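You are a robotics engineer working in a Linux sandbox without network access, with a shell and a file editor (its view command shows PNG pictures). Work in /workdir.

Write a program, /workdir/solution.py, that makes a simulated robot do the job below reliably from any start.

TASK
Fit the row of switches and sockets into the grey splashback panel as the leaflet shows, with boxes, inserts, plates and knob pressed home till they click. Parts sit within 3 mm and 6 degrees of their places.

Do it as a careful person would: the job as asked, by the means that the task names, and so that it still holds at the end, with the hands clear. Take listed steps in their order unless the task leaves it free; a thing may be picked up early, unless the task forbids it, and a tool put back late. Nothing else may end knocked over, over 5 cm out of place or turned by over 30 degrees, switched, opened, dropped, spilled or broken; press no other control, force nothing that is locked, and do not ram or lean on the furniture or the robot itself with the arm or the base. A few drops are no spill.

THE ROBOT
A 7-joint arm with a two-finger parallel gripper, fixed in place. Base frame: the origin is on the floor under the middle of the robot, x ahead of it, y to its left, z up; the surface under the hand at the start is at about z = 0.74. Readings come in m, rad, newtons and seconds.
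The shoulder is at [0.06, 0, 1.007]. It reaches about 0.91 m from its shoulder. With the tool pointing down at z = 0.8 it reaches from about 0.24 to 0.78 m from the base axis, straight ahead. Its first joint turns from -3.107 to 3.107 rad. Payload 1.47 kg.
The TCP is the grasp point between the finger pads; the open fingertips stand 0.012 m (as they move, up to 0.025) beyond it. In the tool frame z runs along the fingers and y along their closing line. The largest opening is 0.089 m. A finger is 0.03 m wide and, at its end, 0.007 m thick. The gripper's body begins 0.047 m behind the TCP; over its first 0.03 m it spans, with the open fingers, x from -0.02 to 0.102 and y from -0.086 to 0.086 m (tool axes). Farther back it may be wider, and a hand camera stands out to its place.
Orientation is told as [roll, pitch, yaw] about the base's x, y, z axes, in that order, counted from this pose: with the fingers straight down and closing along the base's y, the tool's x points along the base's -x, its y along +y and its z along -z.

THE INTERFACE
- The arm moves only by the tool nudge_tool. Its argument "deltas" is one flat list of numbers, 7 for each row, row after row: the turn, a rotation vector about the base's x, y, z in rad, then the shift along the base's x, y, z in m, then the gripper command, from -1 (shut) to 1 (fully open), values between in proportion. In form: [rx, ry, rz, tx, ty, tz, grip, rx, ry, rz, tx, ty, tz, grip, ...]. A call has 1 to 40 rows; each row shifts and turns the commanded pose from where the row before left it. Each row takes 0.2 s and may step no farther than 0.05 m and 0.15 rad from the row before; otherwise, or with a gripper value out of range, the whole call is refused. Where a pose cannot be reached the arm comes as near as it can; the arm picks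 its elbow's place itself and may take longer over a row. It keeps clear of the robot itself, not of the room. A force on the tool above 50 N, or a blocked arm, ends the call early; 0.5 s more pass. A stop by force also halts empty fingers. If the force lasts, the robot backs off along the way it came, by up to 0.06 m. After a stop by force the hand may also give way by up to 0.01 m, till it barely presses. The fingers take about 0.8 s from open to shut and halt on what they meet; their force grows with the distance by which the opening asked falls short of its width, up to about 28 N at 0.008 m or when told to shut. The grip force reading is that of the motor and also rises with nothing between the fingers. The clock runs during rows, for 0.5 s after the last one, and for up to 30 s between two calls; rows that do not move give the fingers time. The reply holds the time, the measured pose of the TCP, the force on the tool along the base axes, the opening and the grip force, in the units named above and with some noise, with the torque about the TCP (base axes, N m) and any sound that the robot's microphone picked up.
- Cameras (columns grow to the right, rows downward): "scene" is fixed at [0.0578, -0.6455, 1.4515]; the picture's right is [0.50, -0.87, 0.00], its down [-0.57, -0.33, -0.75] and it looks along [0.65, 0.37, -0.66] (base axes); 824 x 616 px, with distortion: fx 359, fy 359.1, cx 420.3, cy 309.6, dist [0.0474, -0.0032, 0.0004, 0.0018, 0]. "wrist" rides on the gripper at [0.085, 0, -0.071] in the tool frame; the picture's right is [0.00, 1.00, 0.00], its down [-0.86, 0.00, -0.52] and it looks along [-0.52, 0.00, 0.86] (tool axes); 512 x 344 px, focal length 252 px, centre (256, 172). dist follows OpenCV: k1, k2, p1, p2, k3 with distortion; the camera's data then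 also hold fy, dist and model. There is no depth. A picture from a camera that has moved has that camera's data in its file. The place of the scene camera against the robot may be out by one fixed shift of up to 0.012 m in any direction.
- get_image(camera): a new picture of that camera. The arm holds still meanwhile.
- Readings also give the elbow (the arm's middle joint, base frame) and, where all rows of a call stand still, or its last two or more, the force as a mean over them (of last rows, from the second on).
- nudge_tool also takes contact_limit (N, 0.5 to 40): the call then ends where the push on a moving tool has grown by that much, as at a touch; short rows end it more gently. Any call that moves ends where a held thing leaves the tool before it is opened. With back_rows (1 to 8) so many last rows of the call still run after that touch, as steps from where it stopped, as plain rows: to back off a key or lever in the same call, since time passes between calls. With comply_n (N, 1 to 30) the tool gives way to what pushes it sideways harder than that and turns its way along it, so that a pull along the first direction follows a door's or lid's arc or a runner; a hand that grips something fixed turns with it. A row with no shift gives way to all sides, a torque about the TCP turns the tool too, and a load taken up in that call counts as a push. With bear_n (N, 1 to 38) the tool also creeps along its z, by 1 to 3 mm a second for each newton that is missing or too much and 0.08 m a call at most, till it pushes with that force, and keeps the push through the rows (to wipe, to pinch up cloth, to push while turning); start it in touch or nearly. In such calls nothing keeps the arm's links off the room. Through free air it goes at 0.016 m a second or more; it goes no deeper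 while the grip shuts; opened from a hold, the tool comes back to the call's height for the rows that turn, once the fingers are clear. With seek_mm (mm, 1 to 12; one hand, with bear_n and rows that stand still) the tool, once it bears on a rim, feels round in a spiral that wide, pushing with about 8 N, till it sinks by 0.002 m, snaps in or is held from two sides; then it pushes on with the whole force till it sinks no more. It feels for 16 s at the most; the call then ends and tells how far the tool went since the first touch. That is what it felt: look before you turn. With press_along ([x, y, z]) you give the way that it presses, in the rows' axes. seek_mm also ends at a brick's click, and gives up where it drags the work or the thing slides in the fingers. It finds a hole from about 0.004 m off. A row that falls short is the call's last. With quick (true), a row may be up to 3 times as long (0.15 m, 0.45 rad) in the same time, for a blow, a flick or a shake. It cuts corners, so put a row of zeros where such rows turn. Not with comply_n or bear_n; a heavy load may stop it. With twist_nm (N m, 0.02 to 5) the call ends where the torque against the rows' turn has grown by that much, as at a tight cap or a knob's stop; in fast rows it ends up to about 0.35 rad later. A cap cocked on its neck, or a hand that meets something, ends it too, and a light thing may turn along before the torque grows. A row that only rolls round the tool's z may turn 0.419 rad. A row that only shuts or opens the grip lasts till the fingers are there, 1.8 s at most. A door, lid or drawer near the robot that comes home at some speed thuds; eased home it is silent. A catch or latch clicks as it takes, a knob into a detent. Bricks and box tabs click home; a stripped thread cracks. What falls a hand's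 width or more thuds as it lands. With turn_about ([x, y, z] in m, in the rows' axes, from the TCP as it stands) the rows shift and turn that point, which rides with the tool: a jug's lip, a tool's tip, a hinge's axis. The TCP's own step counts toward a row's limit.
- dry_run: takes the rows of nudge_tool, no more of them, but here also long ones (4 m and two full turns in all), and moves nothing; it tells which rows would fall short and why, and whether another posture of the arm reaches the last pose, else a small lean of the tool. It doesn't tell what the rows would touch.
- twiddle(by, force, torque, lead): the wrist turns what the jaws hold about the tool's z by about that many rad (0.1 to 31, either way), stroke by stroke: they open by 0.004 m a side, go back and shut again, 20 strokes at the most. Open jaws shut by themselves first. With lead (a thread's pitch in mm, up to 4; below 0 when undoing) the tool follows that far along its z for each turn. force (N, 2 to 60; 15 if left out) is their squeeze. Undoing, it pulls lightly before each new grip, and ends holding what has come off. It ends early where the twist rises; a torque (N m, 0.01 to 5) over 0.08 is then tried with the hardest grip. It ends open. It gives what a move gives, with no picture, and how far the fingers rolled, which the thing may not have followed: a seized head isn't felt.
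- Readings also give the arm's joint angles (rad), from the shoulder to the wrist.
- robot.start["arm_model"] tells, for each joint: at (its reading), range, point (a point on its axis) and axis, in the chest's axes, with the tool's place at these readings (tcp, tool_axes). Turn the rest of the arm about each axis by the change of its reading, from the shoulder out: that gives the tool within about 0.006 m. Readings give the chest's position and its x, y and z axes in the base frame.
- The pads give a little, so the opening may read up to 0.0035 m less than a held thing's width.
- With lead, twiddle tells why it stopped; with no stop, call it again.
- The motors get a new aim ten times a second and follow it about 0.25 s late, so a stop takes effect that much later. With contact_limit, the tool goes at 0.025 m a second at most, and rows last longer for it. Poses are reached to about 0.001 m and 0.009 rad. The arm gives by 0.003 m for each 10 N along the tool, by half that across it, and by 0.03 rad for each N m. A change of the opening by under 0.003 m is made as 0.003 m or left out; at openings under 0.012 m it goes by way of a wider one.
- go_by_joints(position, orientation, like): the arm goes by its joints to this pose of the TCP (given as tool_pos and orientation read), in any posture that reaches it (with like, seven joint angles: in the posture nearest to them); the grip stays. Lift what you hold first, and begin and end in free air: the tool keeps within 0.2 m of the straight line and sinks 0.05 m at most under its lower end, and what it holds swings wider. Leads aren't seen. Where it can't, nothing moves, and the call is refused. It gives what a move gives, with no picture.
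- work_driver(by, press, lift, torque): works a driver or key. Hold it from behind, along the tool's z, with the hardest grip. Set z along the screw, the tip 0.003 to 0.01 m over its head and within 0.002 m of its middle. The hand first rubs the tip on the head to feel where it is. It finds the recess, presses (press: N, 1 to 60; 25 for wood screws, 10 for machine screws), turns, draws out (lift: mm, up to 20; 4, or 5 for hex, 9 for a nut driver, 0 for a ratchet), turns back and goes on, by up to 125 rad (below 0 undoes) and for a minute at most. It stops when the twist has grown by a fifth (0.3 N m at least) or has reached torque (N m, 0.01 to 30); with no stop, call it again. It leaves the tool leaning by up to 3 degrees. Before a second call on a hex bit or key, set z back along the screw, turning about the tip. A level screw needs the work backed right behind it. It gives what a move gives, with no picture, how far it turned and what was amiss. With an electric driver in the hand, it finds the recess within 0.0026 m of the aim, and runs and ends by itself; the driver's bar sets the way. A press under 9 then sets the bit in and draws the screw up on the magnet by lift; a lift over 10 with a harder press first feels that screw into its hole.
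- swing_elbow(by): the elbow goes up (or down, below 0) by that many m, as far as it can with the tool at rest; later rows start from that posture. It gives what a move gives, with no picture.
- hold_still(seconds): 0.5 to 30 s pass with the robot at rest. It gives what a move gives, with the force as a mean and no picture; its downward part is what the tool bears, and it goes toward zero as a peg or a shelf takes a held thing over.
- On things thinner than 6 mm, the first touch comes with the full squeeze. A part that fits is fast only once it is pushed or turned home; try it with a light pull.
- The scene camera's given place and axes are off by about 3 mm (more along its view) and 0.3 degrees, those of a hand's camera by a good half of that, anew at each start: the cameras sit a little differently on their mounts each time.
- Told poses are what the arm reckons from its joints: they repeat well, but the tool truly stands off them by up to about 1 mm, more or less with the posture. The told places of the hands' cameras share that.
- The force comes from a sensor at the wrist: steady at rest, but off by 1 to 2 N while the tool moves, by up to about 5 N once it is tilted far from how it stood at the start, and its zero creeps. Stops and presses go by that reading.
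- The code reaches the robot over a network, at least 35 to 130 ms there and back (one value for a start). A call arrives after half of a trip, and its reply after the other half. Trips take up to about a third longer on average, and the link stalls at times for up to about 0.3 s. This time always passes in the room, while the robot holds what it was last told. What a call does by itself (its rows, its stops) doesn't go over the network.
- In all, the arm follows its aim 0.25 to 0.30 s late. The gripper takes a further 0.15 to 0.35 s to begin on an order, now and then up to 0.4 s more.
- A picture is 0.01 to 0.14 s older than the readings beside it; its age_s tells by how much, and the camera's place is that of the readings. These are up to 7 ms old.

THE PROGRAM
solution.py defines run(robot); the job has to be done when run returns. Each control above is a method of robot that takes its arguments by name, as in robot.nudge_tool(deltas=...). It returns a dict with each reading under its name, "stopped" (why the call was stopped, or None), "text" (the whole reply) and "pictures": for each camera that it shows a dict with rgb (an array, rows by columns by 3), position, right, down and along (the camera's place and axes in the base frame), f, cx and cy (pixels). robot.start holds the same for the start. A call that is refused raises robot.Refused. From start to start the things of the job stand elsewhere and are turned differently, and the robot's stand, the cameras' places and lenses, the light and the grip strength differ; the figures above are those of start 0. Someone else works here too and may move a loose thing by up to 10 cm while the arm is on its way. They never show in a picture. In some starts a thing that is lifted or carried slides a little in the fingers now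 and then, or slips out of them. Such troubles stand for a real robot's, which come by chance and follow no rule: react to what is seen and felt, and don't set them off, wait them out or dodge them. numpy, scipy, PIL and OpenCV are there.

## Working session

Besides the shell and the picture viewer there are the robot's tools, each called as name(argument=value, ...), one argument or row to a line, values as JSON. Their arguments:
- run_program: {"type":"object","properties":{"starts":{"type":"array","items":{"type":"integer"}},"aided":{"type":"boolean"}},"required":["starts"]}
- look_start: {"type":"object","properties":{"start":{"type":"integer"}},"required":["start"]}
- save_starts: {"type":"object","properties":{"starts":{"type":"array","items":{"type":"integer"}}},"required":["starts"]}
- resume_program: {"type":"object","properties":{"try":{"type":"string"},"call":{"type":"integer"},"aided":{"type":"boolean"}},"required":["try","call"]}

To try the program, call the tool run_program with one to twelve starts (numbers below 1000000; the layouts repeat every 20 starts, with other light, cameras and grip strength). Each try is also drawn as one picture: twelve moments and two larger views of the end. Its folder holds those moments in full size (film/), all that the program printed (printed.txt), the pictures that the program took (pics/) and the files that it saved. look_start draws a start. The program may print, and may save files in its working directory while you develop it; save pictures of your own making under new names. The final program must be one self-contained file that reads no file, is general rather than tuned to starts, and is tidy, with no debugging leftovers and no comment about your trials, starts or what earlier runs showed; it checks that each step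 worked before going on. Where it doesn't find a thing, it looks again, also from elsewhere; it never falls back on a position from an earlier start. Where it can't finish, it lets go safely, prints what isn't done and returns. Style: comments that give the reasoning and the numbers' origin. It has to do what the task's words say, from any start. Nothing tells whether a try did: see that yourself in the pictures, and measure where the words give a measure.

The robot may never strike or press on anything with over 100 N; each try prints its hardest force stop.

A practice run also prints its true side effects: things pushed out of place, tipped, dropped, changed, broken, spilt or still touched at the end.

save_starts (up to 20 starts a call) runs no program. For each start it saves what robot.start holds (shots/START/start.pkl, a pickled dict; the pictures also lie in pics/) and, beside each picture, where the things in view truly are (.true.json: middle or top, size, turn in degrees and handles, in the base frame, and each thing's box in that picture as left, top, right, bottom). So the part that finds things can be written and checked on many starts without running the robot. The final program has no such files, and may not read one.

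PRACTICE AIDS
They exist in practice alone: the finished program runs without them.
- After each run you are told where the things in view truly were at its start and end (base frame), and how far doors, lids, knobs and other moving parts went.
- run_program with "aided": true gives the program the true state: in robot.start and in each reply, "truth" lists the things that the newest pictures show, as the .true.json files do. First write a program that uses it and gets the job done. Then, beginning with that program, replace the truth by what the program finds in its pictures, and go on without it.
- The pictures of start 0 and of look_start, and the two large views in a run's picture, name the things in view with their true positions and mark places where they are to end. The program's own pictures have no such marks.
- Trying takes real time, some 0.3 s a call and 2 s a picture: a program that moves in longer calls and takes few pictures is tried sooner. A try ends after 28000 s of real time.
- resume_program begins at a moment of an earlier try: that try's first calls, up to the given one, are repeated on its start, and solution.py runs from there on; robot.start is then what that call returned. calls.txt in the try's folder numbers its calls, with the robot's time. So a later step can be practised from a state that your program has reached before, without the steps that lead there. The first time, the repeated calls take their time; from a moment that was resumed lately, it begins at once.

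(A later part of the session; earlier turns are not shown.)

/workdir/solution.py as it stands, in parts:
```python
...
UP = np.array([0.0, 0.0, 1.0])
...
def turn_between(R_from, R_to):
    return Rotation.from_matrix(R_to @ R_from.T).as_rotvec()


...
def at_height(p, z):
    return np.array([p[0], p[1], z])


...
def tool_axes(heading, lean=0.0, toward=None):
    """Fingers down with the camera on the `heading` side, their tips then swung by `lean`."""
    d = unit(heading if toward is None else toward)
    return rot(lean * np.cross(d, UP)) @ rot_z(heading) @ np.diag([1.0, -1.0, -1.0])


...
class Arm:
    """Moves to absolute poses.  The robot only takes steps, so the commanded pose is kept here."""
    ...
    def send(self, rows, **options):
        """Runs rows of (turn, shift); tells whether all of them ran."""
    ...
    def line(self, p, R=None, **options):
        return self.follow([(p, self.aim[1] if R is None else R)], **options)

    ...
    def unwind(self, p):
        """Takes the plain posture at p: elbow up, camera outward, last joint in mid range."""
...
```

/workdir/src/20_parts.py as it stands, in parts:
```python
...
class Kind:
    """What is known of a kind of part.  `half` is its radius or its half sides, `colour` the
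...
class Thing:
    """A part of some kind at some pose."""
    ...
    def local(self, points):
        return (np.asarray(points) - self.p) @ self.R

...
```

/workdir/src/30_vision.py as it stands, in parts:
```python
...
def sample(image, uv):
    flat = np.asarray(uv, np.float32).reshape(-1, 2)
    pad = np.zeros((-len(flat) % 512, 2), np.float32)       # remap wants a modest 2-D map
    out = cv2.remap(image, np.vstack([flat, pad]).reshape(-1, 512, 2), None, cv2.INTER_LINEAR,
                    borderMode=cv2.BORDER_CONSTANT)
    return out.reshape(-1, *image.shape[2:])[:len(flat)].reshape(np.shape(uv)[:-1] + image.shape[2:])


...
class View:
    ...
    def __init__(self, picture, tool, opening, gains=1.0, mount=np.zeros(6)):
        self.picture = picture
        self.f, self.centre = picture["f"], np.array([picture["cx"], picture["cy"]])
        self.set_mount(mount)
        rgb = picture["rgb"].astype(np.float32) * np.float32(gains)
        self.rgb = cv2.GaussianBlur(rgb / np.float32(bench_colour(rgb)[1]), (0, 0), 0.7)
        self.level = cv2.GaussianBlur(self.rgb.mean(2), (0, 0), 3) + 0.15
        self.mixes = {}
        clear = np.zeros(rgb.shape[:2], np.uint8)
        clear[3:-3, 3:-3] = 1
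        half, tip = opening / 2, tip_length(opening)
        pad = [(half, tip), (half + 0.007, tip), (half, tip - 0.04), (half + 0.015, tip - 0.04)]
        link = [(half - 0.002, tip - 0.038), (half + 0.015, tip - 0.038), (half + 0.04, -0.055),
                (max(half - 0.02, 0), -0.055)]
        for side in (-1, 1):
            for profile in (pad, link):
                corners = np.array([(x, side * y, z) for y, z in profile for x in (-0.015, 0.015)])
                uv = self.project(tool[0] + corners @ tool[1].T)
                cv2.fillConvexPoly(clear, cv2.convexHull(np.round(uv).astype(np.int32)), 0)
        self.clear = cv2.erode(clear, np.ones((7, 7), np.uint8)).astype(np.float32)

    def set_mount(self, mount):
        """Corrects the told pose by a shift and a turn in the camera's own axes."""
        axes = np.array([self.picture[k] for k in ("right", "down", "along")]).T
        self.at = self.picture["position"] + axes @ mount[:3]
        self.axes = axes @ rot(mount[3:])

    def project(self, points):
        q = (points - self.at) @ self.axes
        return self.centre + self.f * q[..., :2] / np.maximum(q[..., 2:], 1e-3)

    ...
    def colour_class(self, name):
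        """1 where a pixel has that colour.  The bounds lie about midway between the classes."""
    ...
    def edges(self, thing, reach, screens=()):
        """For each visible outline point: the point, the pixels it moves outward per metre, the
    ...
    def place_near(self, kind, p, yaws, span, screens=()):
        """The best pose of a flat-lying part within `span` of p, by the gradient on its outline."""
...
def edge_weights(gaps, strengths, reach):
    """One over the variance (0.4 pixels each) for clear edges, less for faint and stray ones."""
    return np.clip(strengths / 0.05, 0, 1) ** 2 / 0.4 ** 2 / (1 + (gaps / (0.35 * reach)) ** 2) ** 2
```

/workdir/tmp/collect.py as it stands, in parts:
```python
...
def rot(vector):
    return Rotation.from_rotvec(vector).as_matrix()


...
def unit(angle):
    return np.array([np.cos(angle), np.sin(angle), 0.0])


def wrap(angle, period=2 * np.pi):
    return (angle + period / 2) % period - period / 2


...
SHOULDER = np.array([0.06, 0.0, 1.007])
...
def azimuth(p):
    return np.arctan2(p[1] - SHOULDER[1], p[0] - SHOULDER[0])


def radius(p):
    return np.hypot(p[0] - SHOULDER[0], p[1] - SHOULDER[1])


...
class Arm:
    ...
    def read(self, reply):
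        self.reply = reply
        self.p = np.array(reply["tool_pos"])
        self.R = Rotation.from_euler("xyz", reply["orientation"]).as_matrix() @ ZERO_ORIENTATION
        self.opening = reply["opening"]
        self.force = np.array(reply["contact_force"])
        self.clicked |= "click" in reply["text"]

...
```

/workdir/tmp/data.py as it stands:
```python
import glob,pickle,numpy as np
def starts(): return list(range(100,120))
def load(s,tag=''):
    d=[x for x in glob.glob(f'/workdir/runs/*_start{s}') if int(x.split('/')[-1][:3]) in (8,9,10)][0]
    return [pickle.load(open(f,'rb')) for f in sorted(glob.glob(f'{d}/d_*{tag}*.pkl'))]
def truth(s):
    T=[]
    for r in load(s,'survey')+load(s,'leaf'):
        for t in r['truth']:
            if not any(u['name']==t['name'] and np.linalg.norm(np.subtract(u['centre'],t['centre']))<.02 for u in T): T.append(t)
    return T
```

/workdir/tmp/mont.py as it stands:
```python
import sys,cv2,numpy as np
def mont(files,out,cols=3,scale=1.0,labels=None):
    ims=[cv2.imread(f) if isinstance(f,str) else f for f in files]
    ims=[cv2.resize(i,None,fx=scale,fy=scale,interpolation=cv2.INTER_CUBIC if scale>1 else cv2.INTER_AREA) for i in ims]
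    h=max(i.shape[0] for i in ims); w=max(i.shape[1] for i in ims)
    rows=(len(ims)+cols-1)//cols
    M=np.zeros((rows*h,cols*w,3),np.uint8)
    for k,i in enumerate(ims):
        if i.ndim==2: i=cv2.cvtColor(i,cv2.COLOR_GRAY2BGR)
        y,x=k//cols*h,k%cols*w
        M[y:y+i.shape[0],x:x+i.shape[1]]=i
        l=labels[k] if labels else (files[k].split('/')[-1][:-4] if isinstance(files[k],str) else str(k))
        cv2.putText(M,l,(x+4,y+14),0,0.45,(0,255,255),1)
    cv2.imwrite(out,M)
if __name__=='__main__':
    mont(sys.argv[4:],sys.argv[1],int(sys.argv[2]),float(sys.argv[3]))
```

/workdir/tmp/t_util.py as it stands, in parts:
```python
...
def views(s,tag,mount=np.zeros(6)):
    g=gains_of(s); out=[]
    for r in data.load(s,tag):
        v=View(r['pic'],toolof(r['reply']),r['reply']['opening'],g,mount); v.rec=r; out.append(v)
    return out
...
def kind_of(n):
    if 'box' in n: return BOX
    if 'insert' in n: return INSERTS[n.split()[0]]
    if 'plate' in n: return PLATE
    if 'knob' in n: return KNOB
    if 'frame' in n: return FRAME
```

View /workdir/tmp/a.png

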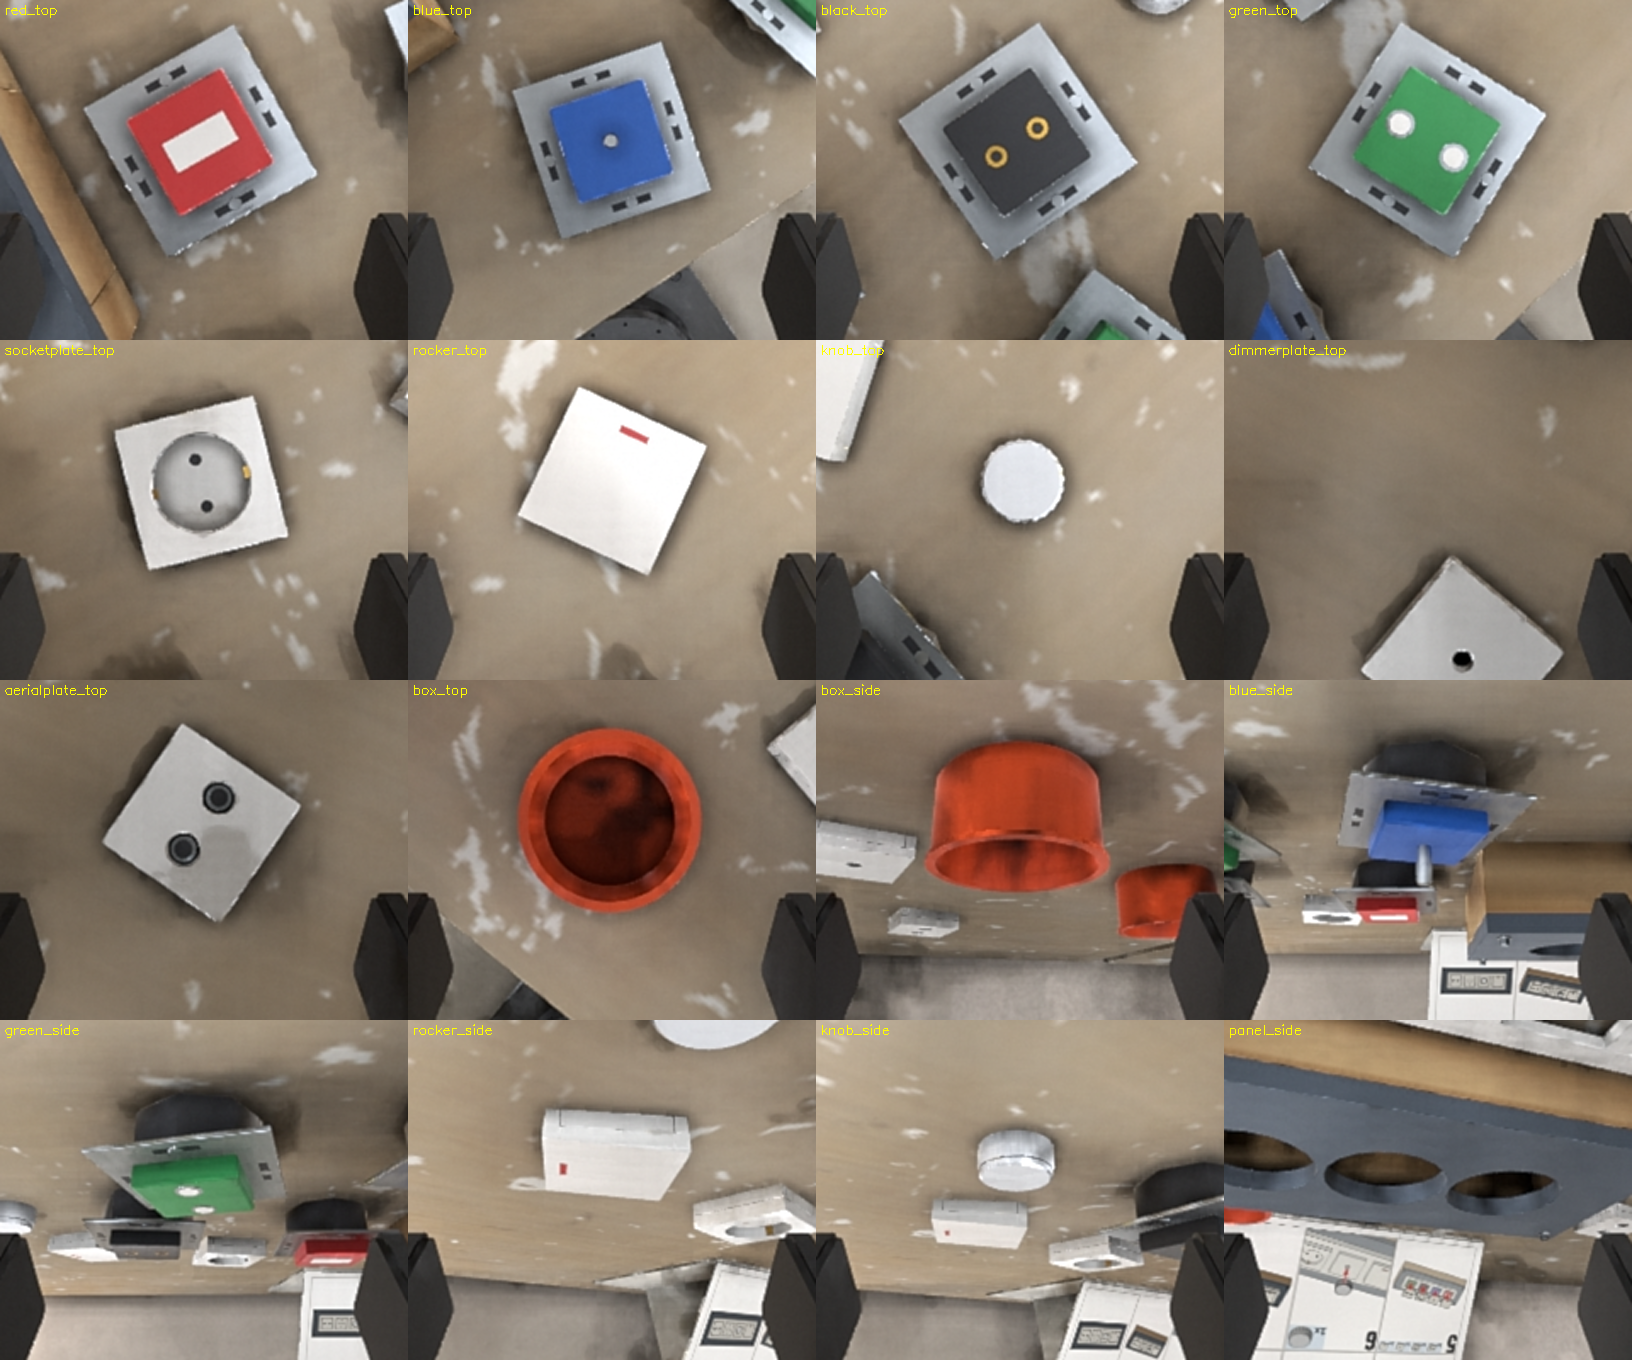

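```bash
cd /workdir && cat > tmp/t3.py <<'EOF'
exec(open('/workdir/tmp/t_util.py').read())
import pickle
ims=[]
for s in data.starts():
    T=data.truth(s)
    fr=[t for t in T if t['name']=='cover frame'][0]
    h=wrap(np.radians(fr['yaw'])+np.pi/2-0.4,np.pi)+0.4
    c=np.array(fr['centre'])+0.125*unit(h)
    st=pickle.load(open(f'shots/{s%20}/start.pkl','rb'))
    az=[azimuth(t['centre']) for t in T if t['name']!='leaflet']
    print(s,'h %.2f az %.2f r %.2f'%(h,azimuth(c),radius(c)),'parts az %.2f..%.2f'%(min(az),max(az)),'n',len(az),'start az %.2f r %.2f z %.2f'%(azimuth(st['tool_pos']),radius(st['tool_pos']),st['tool_pos'][2]))
    v=views(s,'survey')[2]
    im=v.picture['rgb'][:,:,::-1].copy(); m=v.colour_class('slate')>0
    im[m]=(0.5*im[m]+[127,0,127]).astype(np.uint8); ims.append(im)
mont(ims,'tmp/a.png',4,0.8)
EOF
python3 tmp/t3.py
```

```text
100 h -0.09 az 0.05 r 0.45 parts az -1.01..0.95 n 14 start az -0.58 r 0.44 z 1.06
101 h 0.72 az 0.58 r 0.53 parts az -0.17..1.44 n 14 start az -0.07 r 0.36 z 1.01
102 h 0.89 az 0.58 r 0.47 parts az -0.22..1.42 n 14 start az 0.17 r 0.37 z 1.06
103 h 0.75 az 0.83 r 0.50 parts az -0.12..1.67 n 14 start az 0.72 r 0.39 z 1.10
104 h 0.80 az 0.76 r 0.47 parts az -0.04..1.67 n 14 start az 0.96 r 0.48 z 1.06
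105 h 0.79 az 0.89 r 0.48 parts az -0.05..1.75 n 14 start az 0.69 r 0.39 z 1.08
106 h 0.72 az 0.63 r 0.54 parts az -0.13..1.54 n 14 start az 0.48 r 0.42 z 1.09
107 h 0.73 az 0.63 r 0.58 parts az -0.09..1.54 n 14 start az 1.42 r 0.48 z 1.01
108 h 0.82 az 0.80 r 0.46 parts az -0.10..1.66 n 14 start az 0.40 r 0.34 z 1.11
109 h 0.70 az 0.78 r 0.44 parts az 0.08..1.51 n 14 start az 0.20 r 0.33 z 1.05
110 h 0.73 az 0.41 r 0.51 parts az -0.23..1.34 n 14 start az -0.28 r 0.41 z 1.01
111 h 0.07 az -0.04 r 0.43 parts az -0.95..0.86 n 14 start az 0.79 r 0.42 z 1.09
112 h 0.91 az 0.85 r 0.46 parts az -0.09..1.79 n 14 start az 1.63 r 0.44 z 1.01
113 h -0.12 az -0.31 r 0.47 parts az -1.15..0.69 n 14 start az -0.18 r 0.48 z 1.00
114 h 0.63 az 0.80 r 0.45 parts az -0.17..1.72 n 14 start az 0.55 r 0.48 z 1.09
115 h -0.07 az -0.14 r 0.55 parts az -0.94..0.75 n 14 start az -0.09 r 0.33 z 1.10
116 h 0.00 az 0.08 r 0.52 parts az -0.78..0.88 n 14 start az 0.21 r 0.37 z 1.07
117 h -0.16 az 0.13 r 0.45 parts az -0.88..0.99 n 14 start az 0.79 r 0.49 z 1.04
118 h 0.02 az -0.01 r 0.53 parts az -0.90..0.86 n 14 start az 0.15 r 0.36 z 1.06
119 h 0.84 az 1.07 r 0.47 parts az -0.06..1.87 n 14 start az 0.29 r 0.41 z 1.02
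```

View /workdir/tmp/a.png

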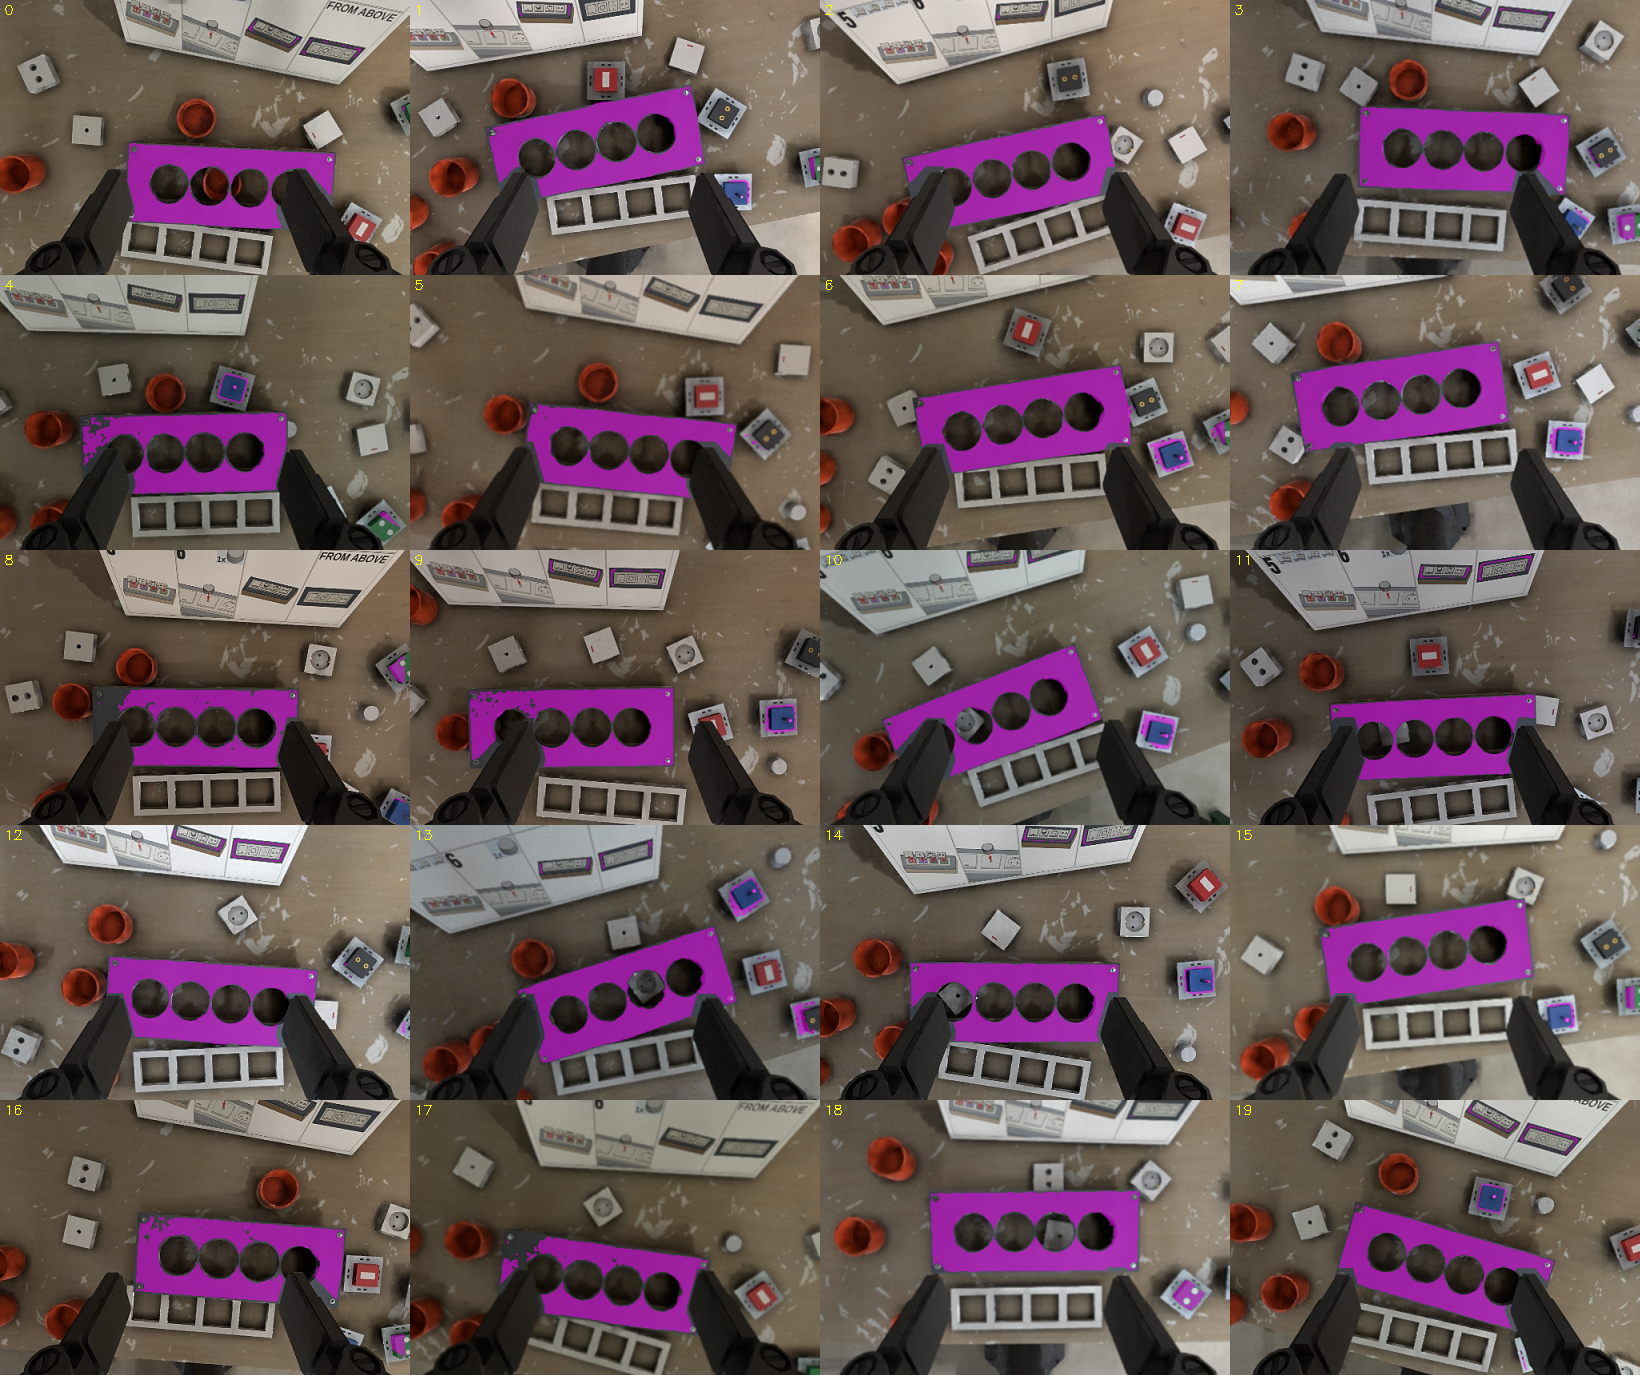

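```bash
cd /workdir && cat > tmp/t4.py <<'EOF'
exec(open('/workdir/tmp/t_util.py').read())
import pickle
def ground_grid(centre,span,cell,z):
    ticks=np.arange(-span,span,cell)
    return np.stack(np.meshgrid(centre[0]+ticks,centre[1]+ticks,[z]),-1)[:,:,0]
def find_panel(v):
    cell=0.004
    g=ground_grid(v.at,0.5,cell,TABLE+PANEL_HEIGHT)
    m=np.uint8(sample(v.colour_class('slate'),v.project(g))>0.5)
    m=cv2.morphologyEx(m,cv2.MORPH_OPEN,np.ones((3,3),np.uint8))
    n,lab,st,_=cv2.connectedComponentsWithStats(m)
    k=1+np.argmax(st[1:,4])
    (x,y),(w,h),ang=cv2.minAreaRect(np.float32(g[lab==k][:,:2]))
    yaw=np.radians(ang)+(np.pi/2 if h>w else 0)
    p=np.array([x,y,TABLE]); yaw=wrap(yaw-azimuth(p)+np.pi/2,np.pi)+azimuth(p)-np.pi/2
    t=v.place_near(PANEL,p,yaw+np.linspace(-.06,.06,7),0.03)
    return v.fit(t)
def sub(thing,outl):
    return Thing(Kind('x',thing.kind.half,thing.kind.height,'',outl),thing.p,thing.R)
def bundle(vs,panel,dims=False,zfree=1e-6):
    mount=np.zeros(6); n=len(vs)
    prior=np.r_[[.01,.01,zfree,1e-6,1e-6,.05],[.002]*3,[.003]*3,np.tile([.0003]*3+[.0007]*3,n),[.003 if dims else 1e-7]*4]
    tot=np.zeros(len(prior))
    for reach in (4,3,2,1.5,1.5):
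        rows=[];G=[];S=[]
        for i,v in enumerate(vs):
            v.set_mount(tot[6:12]+tot[12+6*i:18+6*i])
            for j,o in enumerate(PANEL.outlines):
                P,sl,g,s=v.edges(sub(panel,[o]),reach)
                A=np.zeros((len(g),len(prior)))
                A[:,:6]=np.c_[sl,np.cross(P-panel.p,sl)]
                A[:,6:12]=A[:,12+6*i:18+6*i]=-np.c_[sl@v.axes,np.cross(P-v.at,sl)@v.axes]
                q=panel.local(P); sl2=sl@panel.R
                if j==0:
                    ex=np.abs(q[:,0])>PANEL.half[0]-.002
                    A[:,-4]=ex*np.sign(q[:,0])*sl2[:,0]; A[:,-3]=~ex*np.sign(q[:,1])*sl2[:,1]
                else:
                    r=q[:,:2]-[SLOTS[j-1],0]; r/=np.linalg.norm(r,axis=1)[:,None]
                    A[:,-2]=np.sum(r*sl2[:,:2],1); A[:,-1]=(j-2.5)*sl2[:,0]
                rows.append(A);G.append(g-A[:,-4:]@tot[-4:]);S.append(s)
        A=np.vstack(rows)*prior;G=np.concatenate(G);S=np.concatenate(S);step=np.zeros(len(prior))
        for _ in range(5):
            w=edge_weights(G-A@step,S,reach)*0.3
            H=A.T*w@A+np.eye(len(prior))
            step=np.linalg.solve(H,A.T*w@G-tot/prior)
        d=step*prior; tot+=d
        panel.p=panel.p+d[:3]; panel.R=rot(d[3:6])@panel.R
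    res=G-A@step
    return tot,np.sqrt(np.diag(np.linalg.inv(H)))*prior,np.median(np.abs(res))
if __name__=='__main__':
    out={}
    for s in data.starts():
        v=views(s,'survey')[2]; p=find_panel(v); m0=p.match
        vs=views(s,'cal')+[v]
        tot,sd,res=bundle(vs,p,True)
        print(s,'%.2f'%m0,len(vs),'mount',tot[6:12]*1e3,'dims',tot[-4:]*1e3,'res %.2f'%res,'view sd',tot[12:-4].reshape(-1,6).std(0)*1e3)
        out[s]=(tot[6:12],p.p,p.R)
    print(sd[:12]*1e3)
    pickle.dump(out,open('tmp/cal.pkl','wb'))
EOF
python3 tmp/t4.py
```

```text
100 0.73 7 mount [-1.15  1.18 -0.5  -3.61  3.05 -0.42] dims [-0.64 -0.36 -0.48 -0.14] res 0.18 view sd [0.1  0.13 0.1  0.29 0.14 0.14]
101 0.88 7 mount [ 1.5  -0.4  -2.1  -2.04 -1.29 -2.34] dims [ 0.9   0.28 -0.25  0.45] res 0.19 view sd [0.15 0.26 0.22 0.41 0.27 0.24]
102 0.76 6 mount [-2.09  0.09 -1.99 -0.93  3.57  1.35] dims [-0.34 -0.15 -0.56  0.  ] res 0.20 view sd [0.05 0.07 0.09 0.15 0.13 0.14]
103 0.82 7 mount [ 0.18 -0.34 -0.94  1.74  2.32  0.28] dims [ 0.67  0.17 -0.43  0.42] res 0.26 view sd [0.08 0.1  0.15 0.15 0.13 0.18]
104 0.74 7 mount [ 1.52 -1.59 -1.45 -3.04 -1.32 -2.5 ] dims [-0.41 -0.21 -0.49 -0.01] res 0.22 view sd [0.08 0.15 0.19 0.26 0.18 0.11]
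105 0.70 7 mount [-0.04 -0.17 -0.34 -3.06  2.91  0.6 ] dims [-0.67 -0.33 -0.7  -0.07] res 0.30 view sd [0.08 0.13 0.14 0.24 0.16 0.22]
106 0.74 7 mount [ 0.15  0.62  1.47 -1.29 -1.01 -0.28] dims [ 0.28  0.   -0.44  0.25] res 0.19 view sd [0.08 0.09 0.09 0.12 0.17 0.16]
107 0.72 7 mount [-0.08 -0.96 -0.57 -1.44 -0.89 -1.49] dims [-0.5  -0.32 -0.69 -0.01] res 0.23 view sd [0.1  0.15 0.16 0.21 0.18 0.12]
108 0.21 7 mount [-0.38 -0.25 -1.77 -1.86  1.37  0.64] dims [ 0.37 -0.8   1.45 -0.07] res 0.70 view sd [0.07 0.09 0.11 0.18 0.07 0.15]
109 0.68 7 mount [ 0.44  0.67 -2.41 -0.71 -1.44 -1.37] dims [-0.24 -0.26 -0.36 -0.02] res 0.15 view sd [0.09 0.12 0.21 0.15 0.17 0.09]
110 0.68 6 mount [ 1.48  0.52 -3.97 -4.52  0.53 -0.47] dims [-0.12 -0.19 -0.78  0.05] res 0.23 view sd [0.07 0.06 0.13 0.15 0.19 0.11]
111 0.23 7 mount [-0.25 -1.91 -3.06 -1.69 -0.86 -0.37] dims [-1.1  -0.5  -0.51 -0.27] res 0.16 view sd [0.05 0.13 0.1  0.22 0.09 0.2 ]
112 0.86 7 mount [-0.9   0.89 -0.42 -1.7   0.86 -2.02] dims [-0.2  -0.19 -0.47  0.05] res 0.18 view sd [0.09 0.15 0.12 0.2  0.18 0.13]
113 0.64 7 mount [-0.89  0.   -0.07 -1.46  0.84 -2.36] dims [ 0.98  0.28 -0.41  0.63] res 0.33 view sd [0.15 0.16 0.16 0.29 0.27 0.23]
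114 0.93 7 mount [-0.47 -0.29  0.03 -4.27  1.62 -2.48] dims [ 0.04 -0.12 -0.29  0.12] res 0.17 view sd [0.15 0.08 0.08 0.23 0.29 0.24]
115 0.67 7 mount [ 1.67 -0.4  -4.2  -3.11 -0.57 -2.11] dims [-0.27 -0.04 -0.7   0.12] res 0.27 view sd [0.06 0.13 0.21 0.19 0.17 0.13]
116 0.75 7 mount [ 0.04 -0.24 -2.51 -3.13  1.56  0.53] dims [-0.05 -0.1  -0.3   0.08] res 0.15 view sd [0.05 0.07 0.11 0.16 0.14 0.14]
117 0.70 7 mount [-1.16  1.48 -2.4  -1.44  7.36 -5.38] dims [-0.61 -0.38 -0.76  0.02] res 0.28 view sd [0.28 0.16 0.25 0.29 0.53 0.28]
118 0.80 7 mount [-1.18 -0.81  1.16 -0.3   0.27 -3.17] dims [-0.94 -0.38 -0.82 -0.13] res 0.29 view sd [0.26 0.25 0.1  0.41 0.43 0.29]
119 0.87 7 mount [-0.07 -0.31 -1.25  0.92  2.62  1.64] dims [-0.3  -0.17 -0.47  0.01] res 0.18 view sd [0.03 0.1  0.13 0.27 0.1  0.24]
[0.17 0.17 0.   0.   0.   2.06 0.32 0.27 0.74 0.9  1.01 1.88]
```

```bash
cd /workdir && sed -i 's/self.f, self.centre = picture\["f"\], np.array(\[picture\["cx"\], picture\["cy"\]\])/self.f = picture["f"]\n        self.centre = np.array([picture["cx"], picture["cy"]]) - 0.5    # counted to pixel middles/' src/30_vision.py && cat > tmp/mk.sh <<'EOF'
#!/bin/bash
# usage: mk.sh experiment.py -> solution.py = library + experiment
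cat /workdir/src/[0-8]*.py "$@" > /workdir/solution.py
EOF
chmod +x tmp/mk.sh && cat > tmp/e1.py <<'EOF'
np.set_printoptions(precision=2,suppress=True,linewidth=200)
def run(robot):
    a=Arm(robot)
    a.line(at_height(a.p,1.05))
    p=np.array([0.55,0.03,0.9]); a.unwind(at_height(p,1.0))
    R=tool_axes(0.05)
    def err(tag): print(tag,(a.p-p)*1e3,turn_between(R,a.R)*1e3,'t %.1f'%a.reply['t'])
    a.line(p,R); err('arrive')
    for i in range(3): a.send([np.zeros(6)]); err('still')
    for i in range(5):
        a.line(a.aim[0]+p-a.p,rot(turn_between(a.R,R))@a.aim[1]); err('settle')
    for i in range(4):
        p=p-0.005*UP; a.line(a.aim[0]-0.005*UP); err('down5')
    for i in range(4):
        p=p-0.005*UP; a.line(a.aim[0]-0.005*UP,contact_limit=4); err('down5 cl')
    for i in range(3):
        p=p+0.02*UP; a.line(a.aim[0]+0.02*UP); err('up20')
    for i in range(3):
        p=p-0.02*UP; a.line(a.aim[0]-0.02*UP,step=0.002); err('down20 slow')
    for i in range(6):
        p=p+[0.0005,0,0]; a.line(a.aim[0]+[0.0005,0,0]); err('x .5')
    for i in range(6):
        p=p+[0,0.0005,0]; a.line(a.aim[0]+[0,0.0005,0]); err('y .5')
EOF
tmp/mk.sh tmp/e1.py
```

```text
(no output)
```

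run_program(
  starts=[116],
  aided=true,
)

```text
start 116: the program ran to its end; ended at 41 s after 37 calls; force stops 0; side effects: none; picture: runs/011_start116/film.png
truly, at the start (base frame, m): cover frame middle [0.454, 0.04, 0.746], turned -90.0 degrees; flush box middle [0.425, 0.292, 0.758], turned 142.0 degrees; flush box middle [0.426, 0.444, 0.758], turned 173.0 degrees; flush box middle [0.7, -0.085, 0.758], turned -21.0 degrees; flush box middle [0.523, 0.43, 0.758], turned 12.0 degrees; red light switch insert middle [0.556, -0.262, 0.758], turned 91.0 degrees; blue dimmer insert middle [0.414, -0.235, 0.766], turned 75.0 degrees; black socket insert middle [0.531, -0.385, 0.758], turned -94.0 degrees; green aerial insert middle [0.429, -0.351, 0.758], turned 14.0 degrees; rocker plate middle [0.642, -0.447, 0.748], turned 28.0 degrees; dimmer plate middle [0.593, 0.287, 0.746], turned 170.0 degrees; socket plate middle [0.661, -0.327, 0.748], turned -14.0 degrees; aerial plate middle [0.705, 0.28, 0.748], turned 169.0 degrees; dimmer knob middle [0.548, -0.482, 0.747], turned 139.0 degrees
truly, at the end (base frame, m): cover frame middle [0.454, 0.04, 0.746], turned -90.0 degrees; flush box middle [0.425, 0.292, 0.758], turned 142.0 degrees; flush box middle [0.426, 0.444, 0.758], turned 173.0 degrees; flush box middle [0.7, -0.085, 0.758], turned -21.0 degrees; flush box middle [0.523, 0.43, 0.758], turned 12.0 degrees; red light switch insert middle [0.556, -0.262, 0.758], turned 91.0 degrees; blue dimmer insert middle [0.414, -0.235, 0.766], turned 75.0 degrees; black socket insert middle [0.531, -0.385, 0.758], turned -94.0 degrees; green aerial insert middle [0.429, -0.351, 0.758], turned 14.0 degrees; rocker plate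 middle [0.642, -0.447, 0.748], turned 28.0 degrees; socket plate middle [0.661, -0.327, 0.748], turned -14.0 degrees; aerial plate middle [0.705, 0.28, 0.748], turned 169.0 degrees; dimmer knob middle [0.548, -0.482, 0.747], turned 139.0 degrees; leaflet middle [0.899, -0.029, 0.873], turned -95.0 degrees
arrive [-0.5 -0.3  0.4] [-2.   -0.1   2.59] t 5.5
still [-0.2 -0.2  0.3] [-2.   -0.1   2.59] t 6.3
still [-0.2 -0.2  0.4] [-2.   -0.1   2.59] t 7.2
still [-0.2 -0.2  0.4] [-2.   -0.1   2.59] t 8.1
settle [-0.1 -0.1 -0.6] [-2.   -0.1   2.59] t 8.9
settle [0.9 0.4 0.5] [-2.   -0.09 -6.41] t 9.8
settle [ 0.  -0.2  0.4] [6.79 4.35 2.58] t 10.7
settle [-0.1 -0.1 -0.7] [-2.   -0.1   2.59] t 11.6
settle [-0.1 -0.1  0.7] [-2.   -0.09 -6.41] t 12.4
down5 [ 0.  -0.1  0.1] [-2.   -0.09 -6.41] t 13.3
down5 [ 0.  -0.2  0.5] [-2.   -0.09 -6.41] t 14.2
down5 [-0.4  0.  -0.2] [-2.09  1.9  -6.41] t 15.1
down5 [-0.5  0.1  0. ] [-2.   -0.09 -6.41] t 15.9
down5 cl [-0.4  0.1 -0.1] [-2.09  1.9  -6.41] t 16.8
down5 cl [-0.5  0.2 -0.3] [-2.   -0.09 -6.41] t 17.7
down5 cl [-0.9 -0.1 -0.1] [-2.   -0.09 -6.41] t 18.5
down5 cl [-0.2  0.1 -0.4] [-2.   -0.09 -6.41] t 19.4
up20 [-1.1  0.   0. ] [-2.   -0.09 -6.41] t 20.2
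up20 [-0.9  0.7  0. ] [-2.   -0.09 -6.41] t 21.1
up20 [-0.4  0.1 -0.1] [-2.   -0.09 -6.41] t 22.0
down20 slow [-0.6  0.5 -0.3] [-2.   -0.09 -6.41] t 24.9
down20 slow [-0.6  0.5  0.5] [-2.   -0.09 -6.41] t 27.7
down20 slow [-0.6  0.3  0.8] [-2.   -0.09 -6.41] t 30.6
x .5 [-1.   0.3  1. ] [-2.   -0.09 -6.41] t 31.5
x .5 [-0.1  0.   1. ] [-2.   -0.09 -6.41] t 32.4
x .5 [-0.7  0.1  1. ] [-2.   -0.09 -6.41] t 33.2
x .5 [-0.3  0.4  0.8] [-2.   -0.09 -6.41] t 34.1
x .5 [-0.8  0.4  0.9] [-2.   -0.09 -6.41] t 35.0
x .5 [-0.6  0.7  0.9] [-2.   -0.09 -6.41] t 35.8
y .5 [-0.5  0.2  1. ] [-2.   -0.09 -6.41] t 36.7
y .5 [-0.5 -0.3  1. ] [-2.   -0.09 -6.41] t 37.5
y .5 [-0.9  0.4  0.8] [-2.   -0.09 -6.41] t 38.4
y .5 [-0.9 -0.2  0.8] [-2.   -0.09 -6.41] t 39.3
y .5 [-0.4  0.6  0.8] [-2.   -0.09 -6.41] t 40.2
y .5 [-0.4 -0.1  0.9] [-2.   -0.09 -6.41] t 41.0
```

```bash
cd /workdir && python3 tmp/t4.py | cut -c1-100 | tail -8 && cat > tmp/t5.py <<'EOF'
exec(open('/workdir/tmp/t_util.py').read())
import pickle
cal=pickle.load(open('tmp/cal.pkl','rb'))
im=np.full((900,1500,3),255,np.uint8)
def px(q): return (int(750+q[0]*1100),int(560-q[1]*1100))
far=[]
for s in data.starts():
    m,p,R=cal[s]; P=Thing(PANEL,p,R); T=data.truth(s); line=[]
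    for t in T:
        q=P.local(t['centre'])
        if t['name']=='leaflet':
            y=wrap(np.radians(t['yaw'])-P.yaw,np.pi)
            a=q-0.0965*unit(y+np.pi/2)
            cv2.line(im,px(a-.21*unit(y)),px(a+.21*unit(y)),(0,0,0),1); line.append('leaf %.2f %.2f %.2f'%(q[0],q[1],y))
        else:
            k=kind_of(t['name']); r=radius(t['centre'])
            cv2.circle(im,px(q),5,{'b':(0,100,255),'p':(160,160,160),'k':(255,0,255),'c':(0,0,0)}.get(k.name[0],(0,160,0)) if 'insert' not in k.name else (0,160,0),-1 if r>0.72 else 1)
            if r>0.71: far.append((round(r,3),t['name'].split()[0]+' '+t['name'].split()[-1],s))
    cv2.circle(im,px(P.local(SHOULDER)),8,(255,0,0),1) if P.local(SHOULDER)[1]>-.3 else None
    print(s,line,P.local(SHOULDER))
cv2.rectangle(im,px((-.18,.07)),px((.18,-.07)),(255,0,0),1)
cv2.imwrite('tmp/a.png',im); print(len(far),sorted(far)[::-1])
EOF
python3 tmp/t5.py
```

```text
113 0.64 7 mount [-1.21 -0.21  0.22 -0.36  0.19 -2.28] dims [ 0.77  0.22 -0.43  0.57] res 0.32 view 
114 0.94 7 mount [-0.8  -0.49  0.2  -3.12  1.   -2.05] dims [-0.09 -0.14 -0.3   0.08] res 0.17 view 
115 0.67 7 mount [ 1.31 -0.56 -4.11 -1.77 -1.12 -1.89] dims [-0.33 -0.04 -0.71  0.12] res 0.28 view 
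116 0.75 7 mount [-0.35 -0.53 -2.27 -2.28  1.11  0.64] dims [-0.22 -0.15 -0.32  0.03] res 0.15 view 
117 0.70 7 mount [-1.46  1.26 -2.31 -0.31  6.65 -5.06] dims [-0.7  -0.37 -0.76  0.01] res 0.27 view 
118 0.79 7 mount [-1.57 -1.06  1.37  0.71 -0.2  -3.08] dims [-1.07 -0.42 -0.85 -0.18] res 0.29 view 
119 0.88 7 mount [-0.46 -0.54 -1.05  1.97  2.21  2.04] dims [-0.44 -0.2  -0.48 -0.02] res 0.17 view 
[0.17 0.17 0.   0.   0.   2.06 0.32 0.27 0.74 0.9  1.   1.88]
100 ['leaf 0.01 0.32 -0.14'] [-0.02 -0.46  0.27]
101 ['leaf -0.08 0.29 -0.03'] [-0.08 -0.53  0.27]
102 ['leaf 0.02 0.32 0.05'] [-0.08 -0.47  0.27]
103 ['leaf -0.06 0.30 -0.07'] [-0.03 -0.53  0.27]
104 ['leaf -0.09 0.32 -0.03'] [ 0.02 -0.48  0.27]
105 ['leaf -0.01 0.33 -0.05'] [ 0.02 -0.47  0.27]
106 ['leaf -0.03 0.33 0.07'] [-0.08 -0.53  0.27]
107 ['leaf -0.07 0.32 -0.02'] [-0.03 -0.58  0.27]
108 ['leaf 0.08 0.30 -0.06'] [ 0.02 -0.47  0.27]
109 ['leaf -0.03 0.32 -0.04'] [ 0.07 -0.48  0.27]
110 ['leaf 0.06 0.31 -0.09'] [-0.13 -0.48  0.27]
111 ['leaf -0.03 0.33 0.12'] [-0.02 -0.46  0.27]
112 ['leaf -0.09 0.33 -0.03'] [ 0.02 -0.48  0.27]
113 ['leaf -0.08 0.30 -0.05'] [-0.17 -0.46  0.27]
114 ['leaf -0.00 0.32 0.16'] [ 0.02 -0.48  0.27]
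115 ['leaf 0.08 0.30 -0.09'] [-0.07 -0.56  0.27]
116 ['leaf 0.01 0.33 -0.09'] [-0.02 -0.51  0.27]
117 ['leaf 0.05 0.31 0.09'] [ 0.08 -0.46  0.27]
118 ['leaf 0.05 0.27 -0.04'] [-0.02 -0.56  0.27]
119 ['leaf -0.05 0.32 0.00'] [ 0.12 -0.48  0.27]
39 [(np.float64(0.849), 'dimmer knob', 115), (np.float64(0.844), 'socket plate', 101), (np.float64(0.818), 'black insert', 118), (np.float64(0.814), 'black insert', 110), (np.float64(0.811), 'black insert', 107), (np.float64(0.809), 'dimmer knob', 113), (np.float64(0.803), 'aerial plate', 105), (np.float64(0.801), 'green insert', 107), (np.float64(0.8), 'flush box', 109), (np.float64(0.797), 'rocker plate', 110), (np.float64(0.795), 'socket plate', 103), (np.float64(0.783), 'rocker plate', 106), (np.float64(0.778), 'flush box', 109), (np.float64(0.773), 'aerial plate', 115), (np.float64(0.769), 'red insert', 118), (np.float64(0.763), 'black insert', 111), (np.float64(0.757), 'red insert', 114), (np.float64(0.755), 'aerial plate', 119), (np.float64(0.748), 'dimmer plate', 107), (np.float64(0.743), 'dimmer knob', 111), (np.float64(0.738), 'rocker plate', 113), (np.float64(0.735), 'aerial plate', 100), (np.float64(0.734), 'rocker plate', 116), (np.float64(0.734), 'flush box', 118), (np.float64(0.733), 'green insert', 113), (np.float64(0.732), 'socket plate', 107), (np.float64(0.732), 'rocker plate', 105), (np.float64(0.732), 'dimmer knob', 110), (np.float64(0.726), 'dimmer plate', 117), (np.float64(0.725), 'blue insert', 100), (np.float64(0.723), 'dimmer knob', 106), (np.float64(0.715), 'aerial plate', 103), (np.float64(0.714), 'socket plate', 106), (np.float64(0.712), 'socket plate', 115), (np.float64(0.712), 'dimmer plate', 102), (np.float64(0.712), 'aerial plate', 101), (np.float64(0.711), 'rocker plate', 118), (np.float64(0.711),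 'rocker plate', 101), (np.float64(0.71), 'blue insert', 102)]
```

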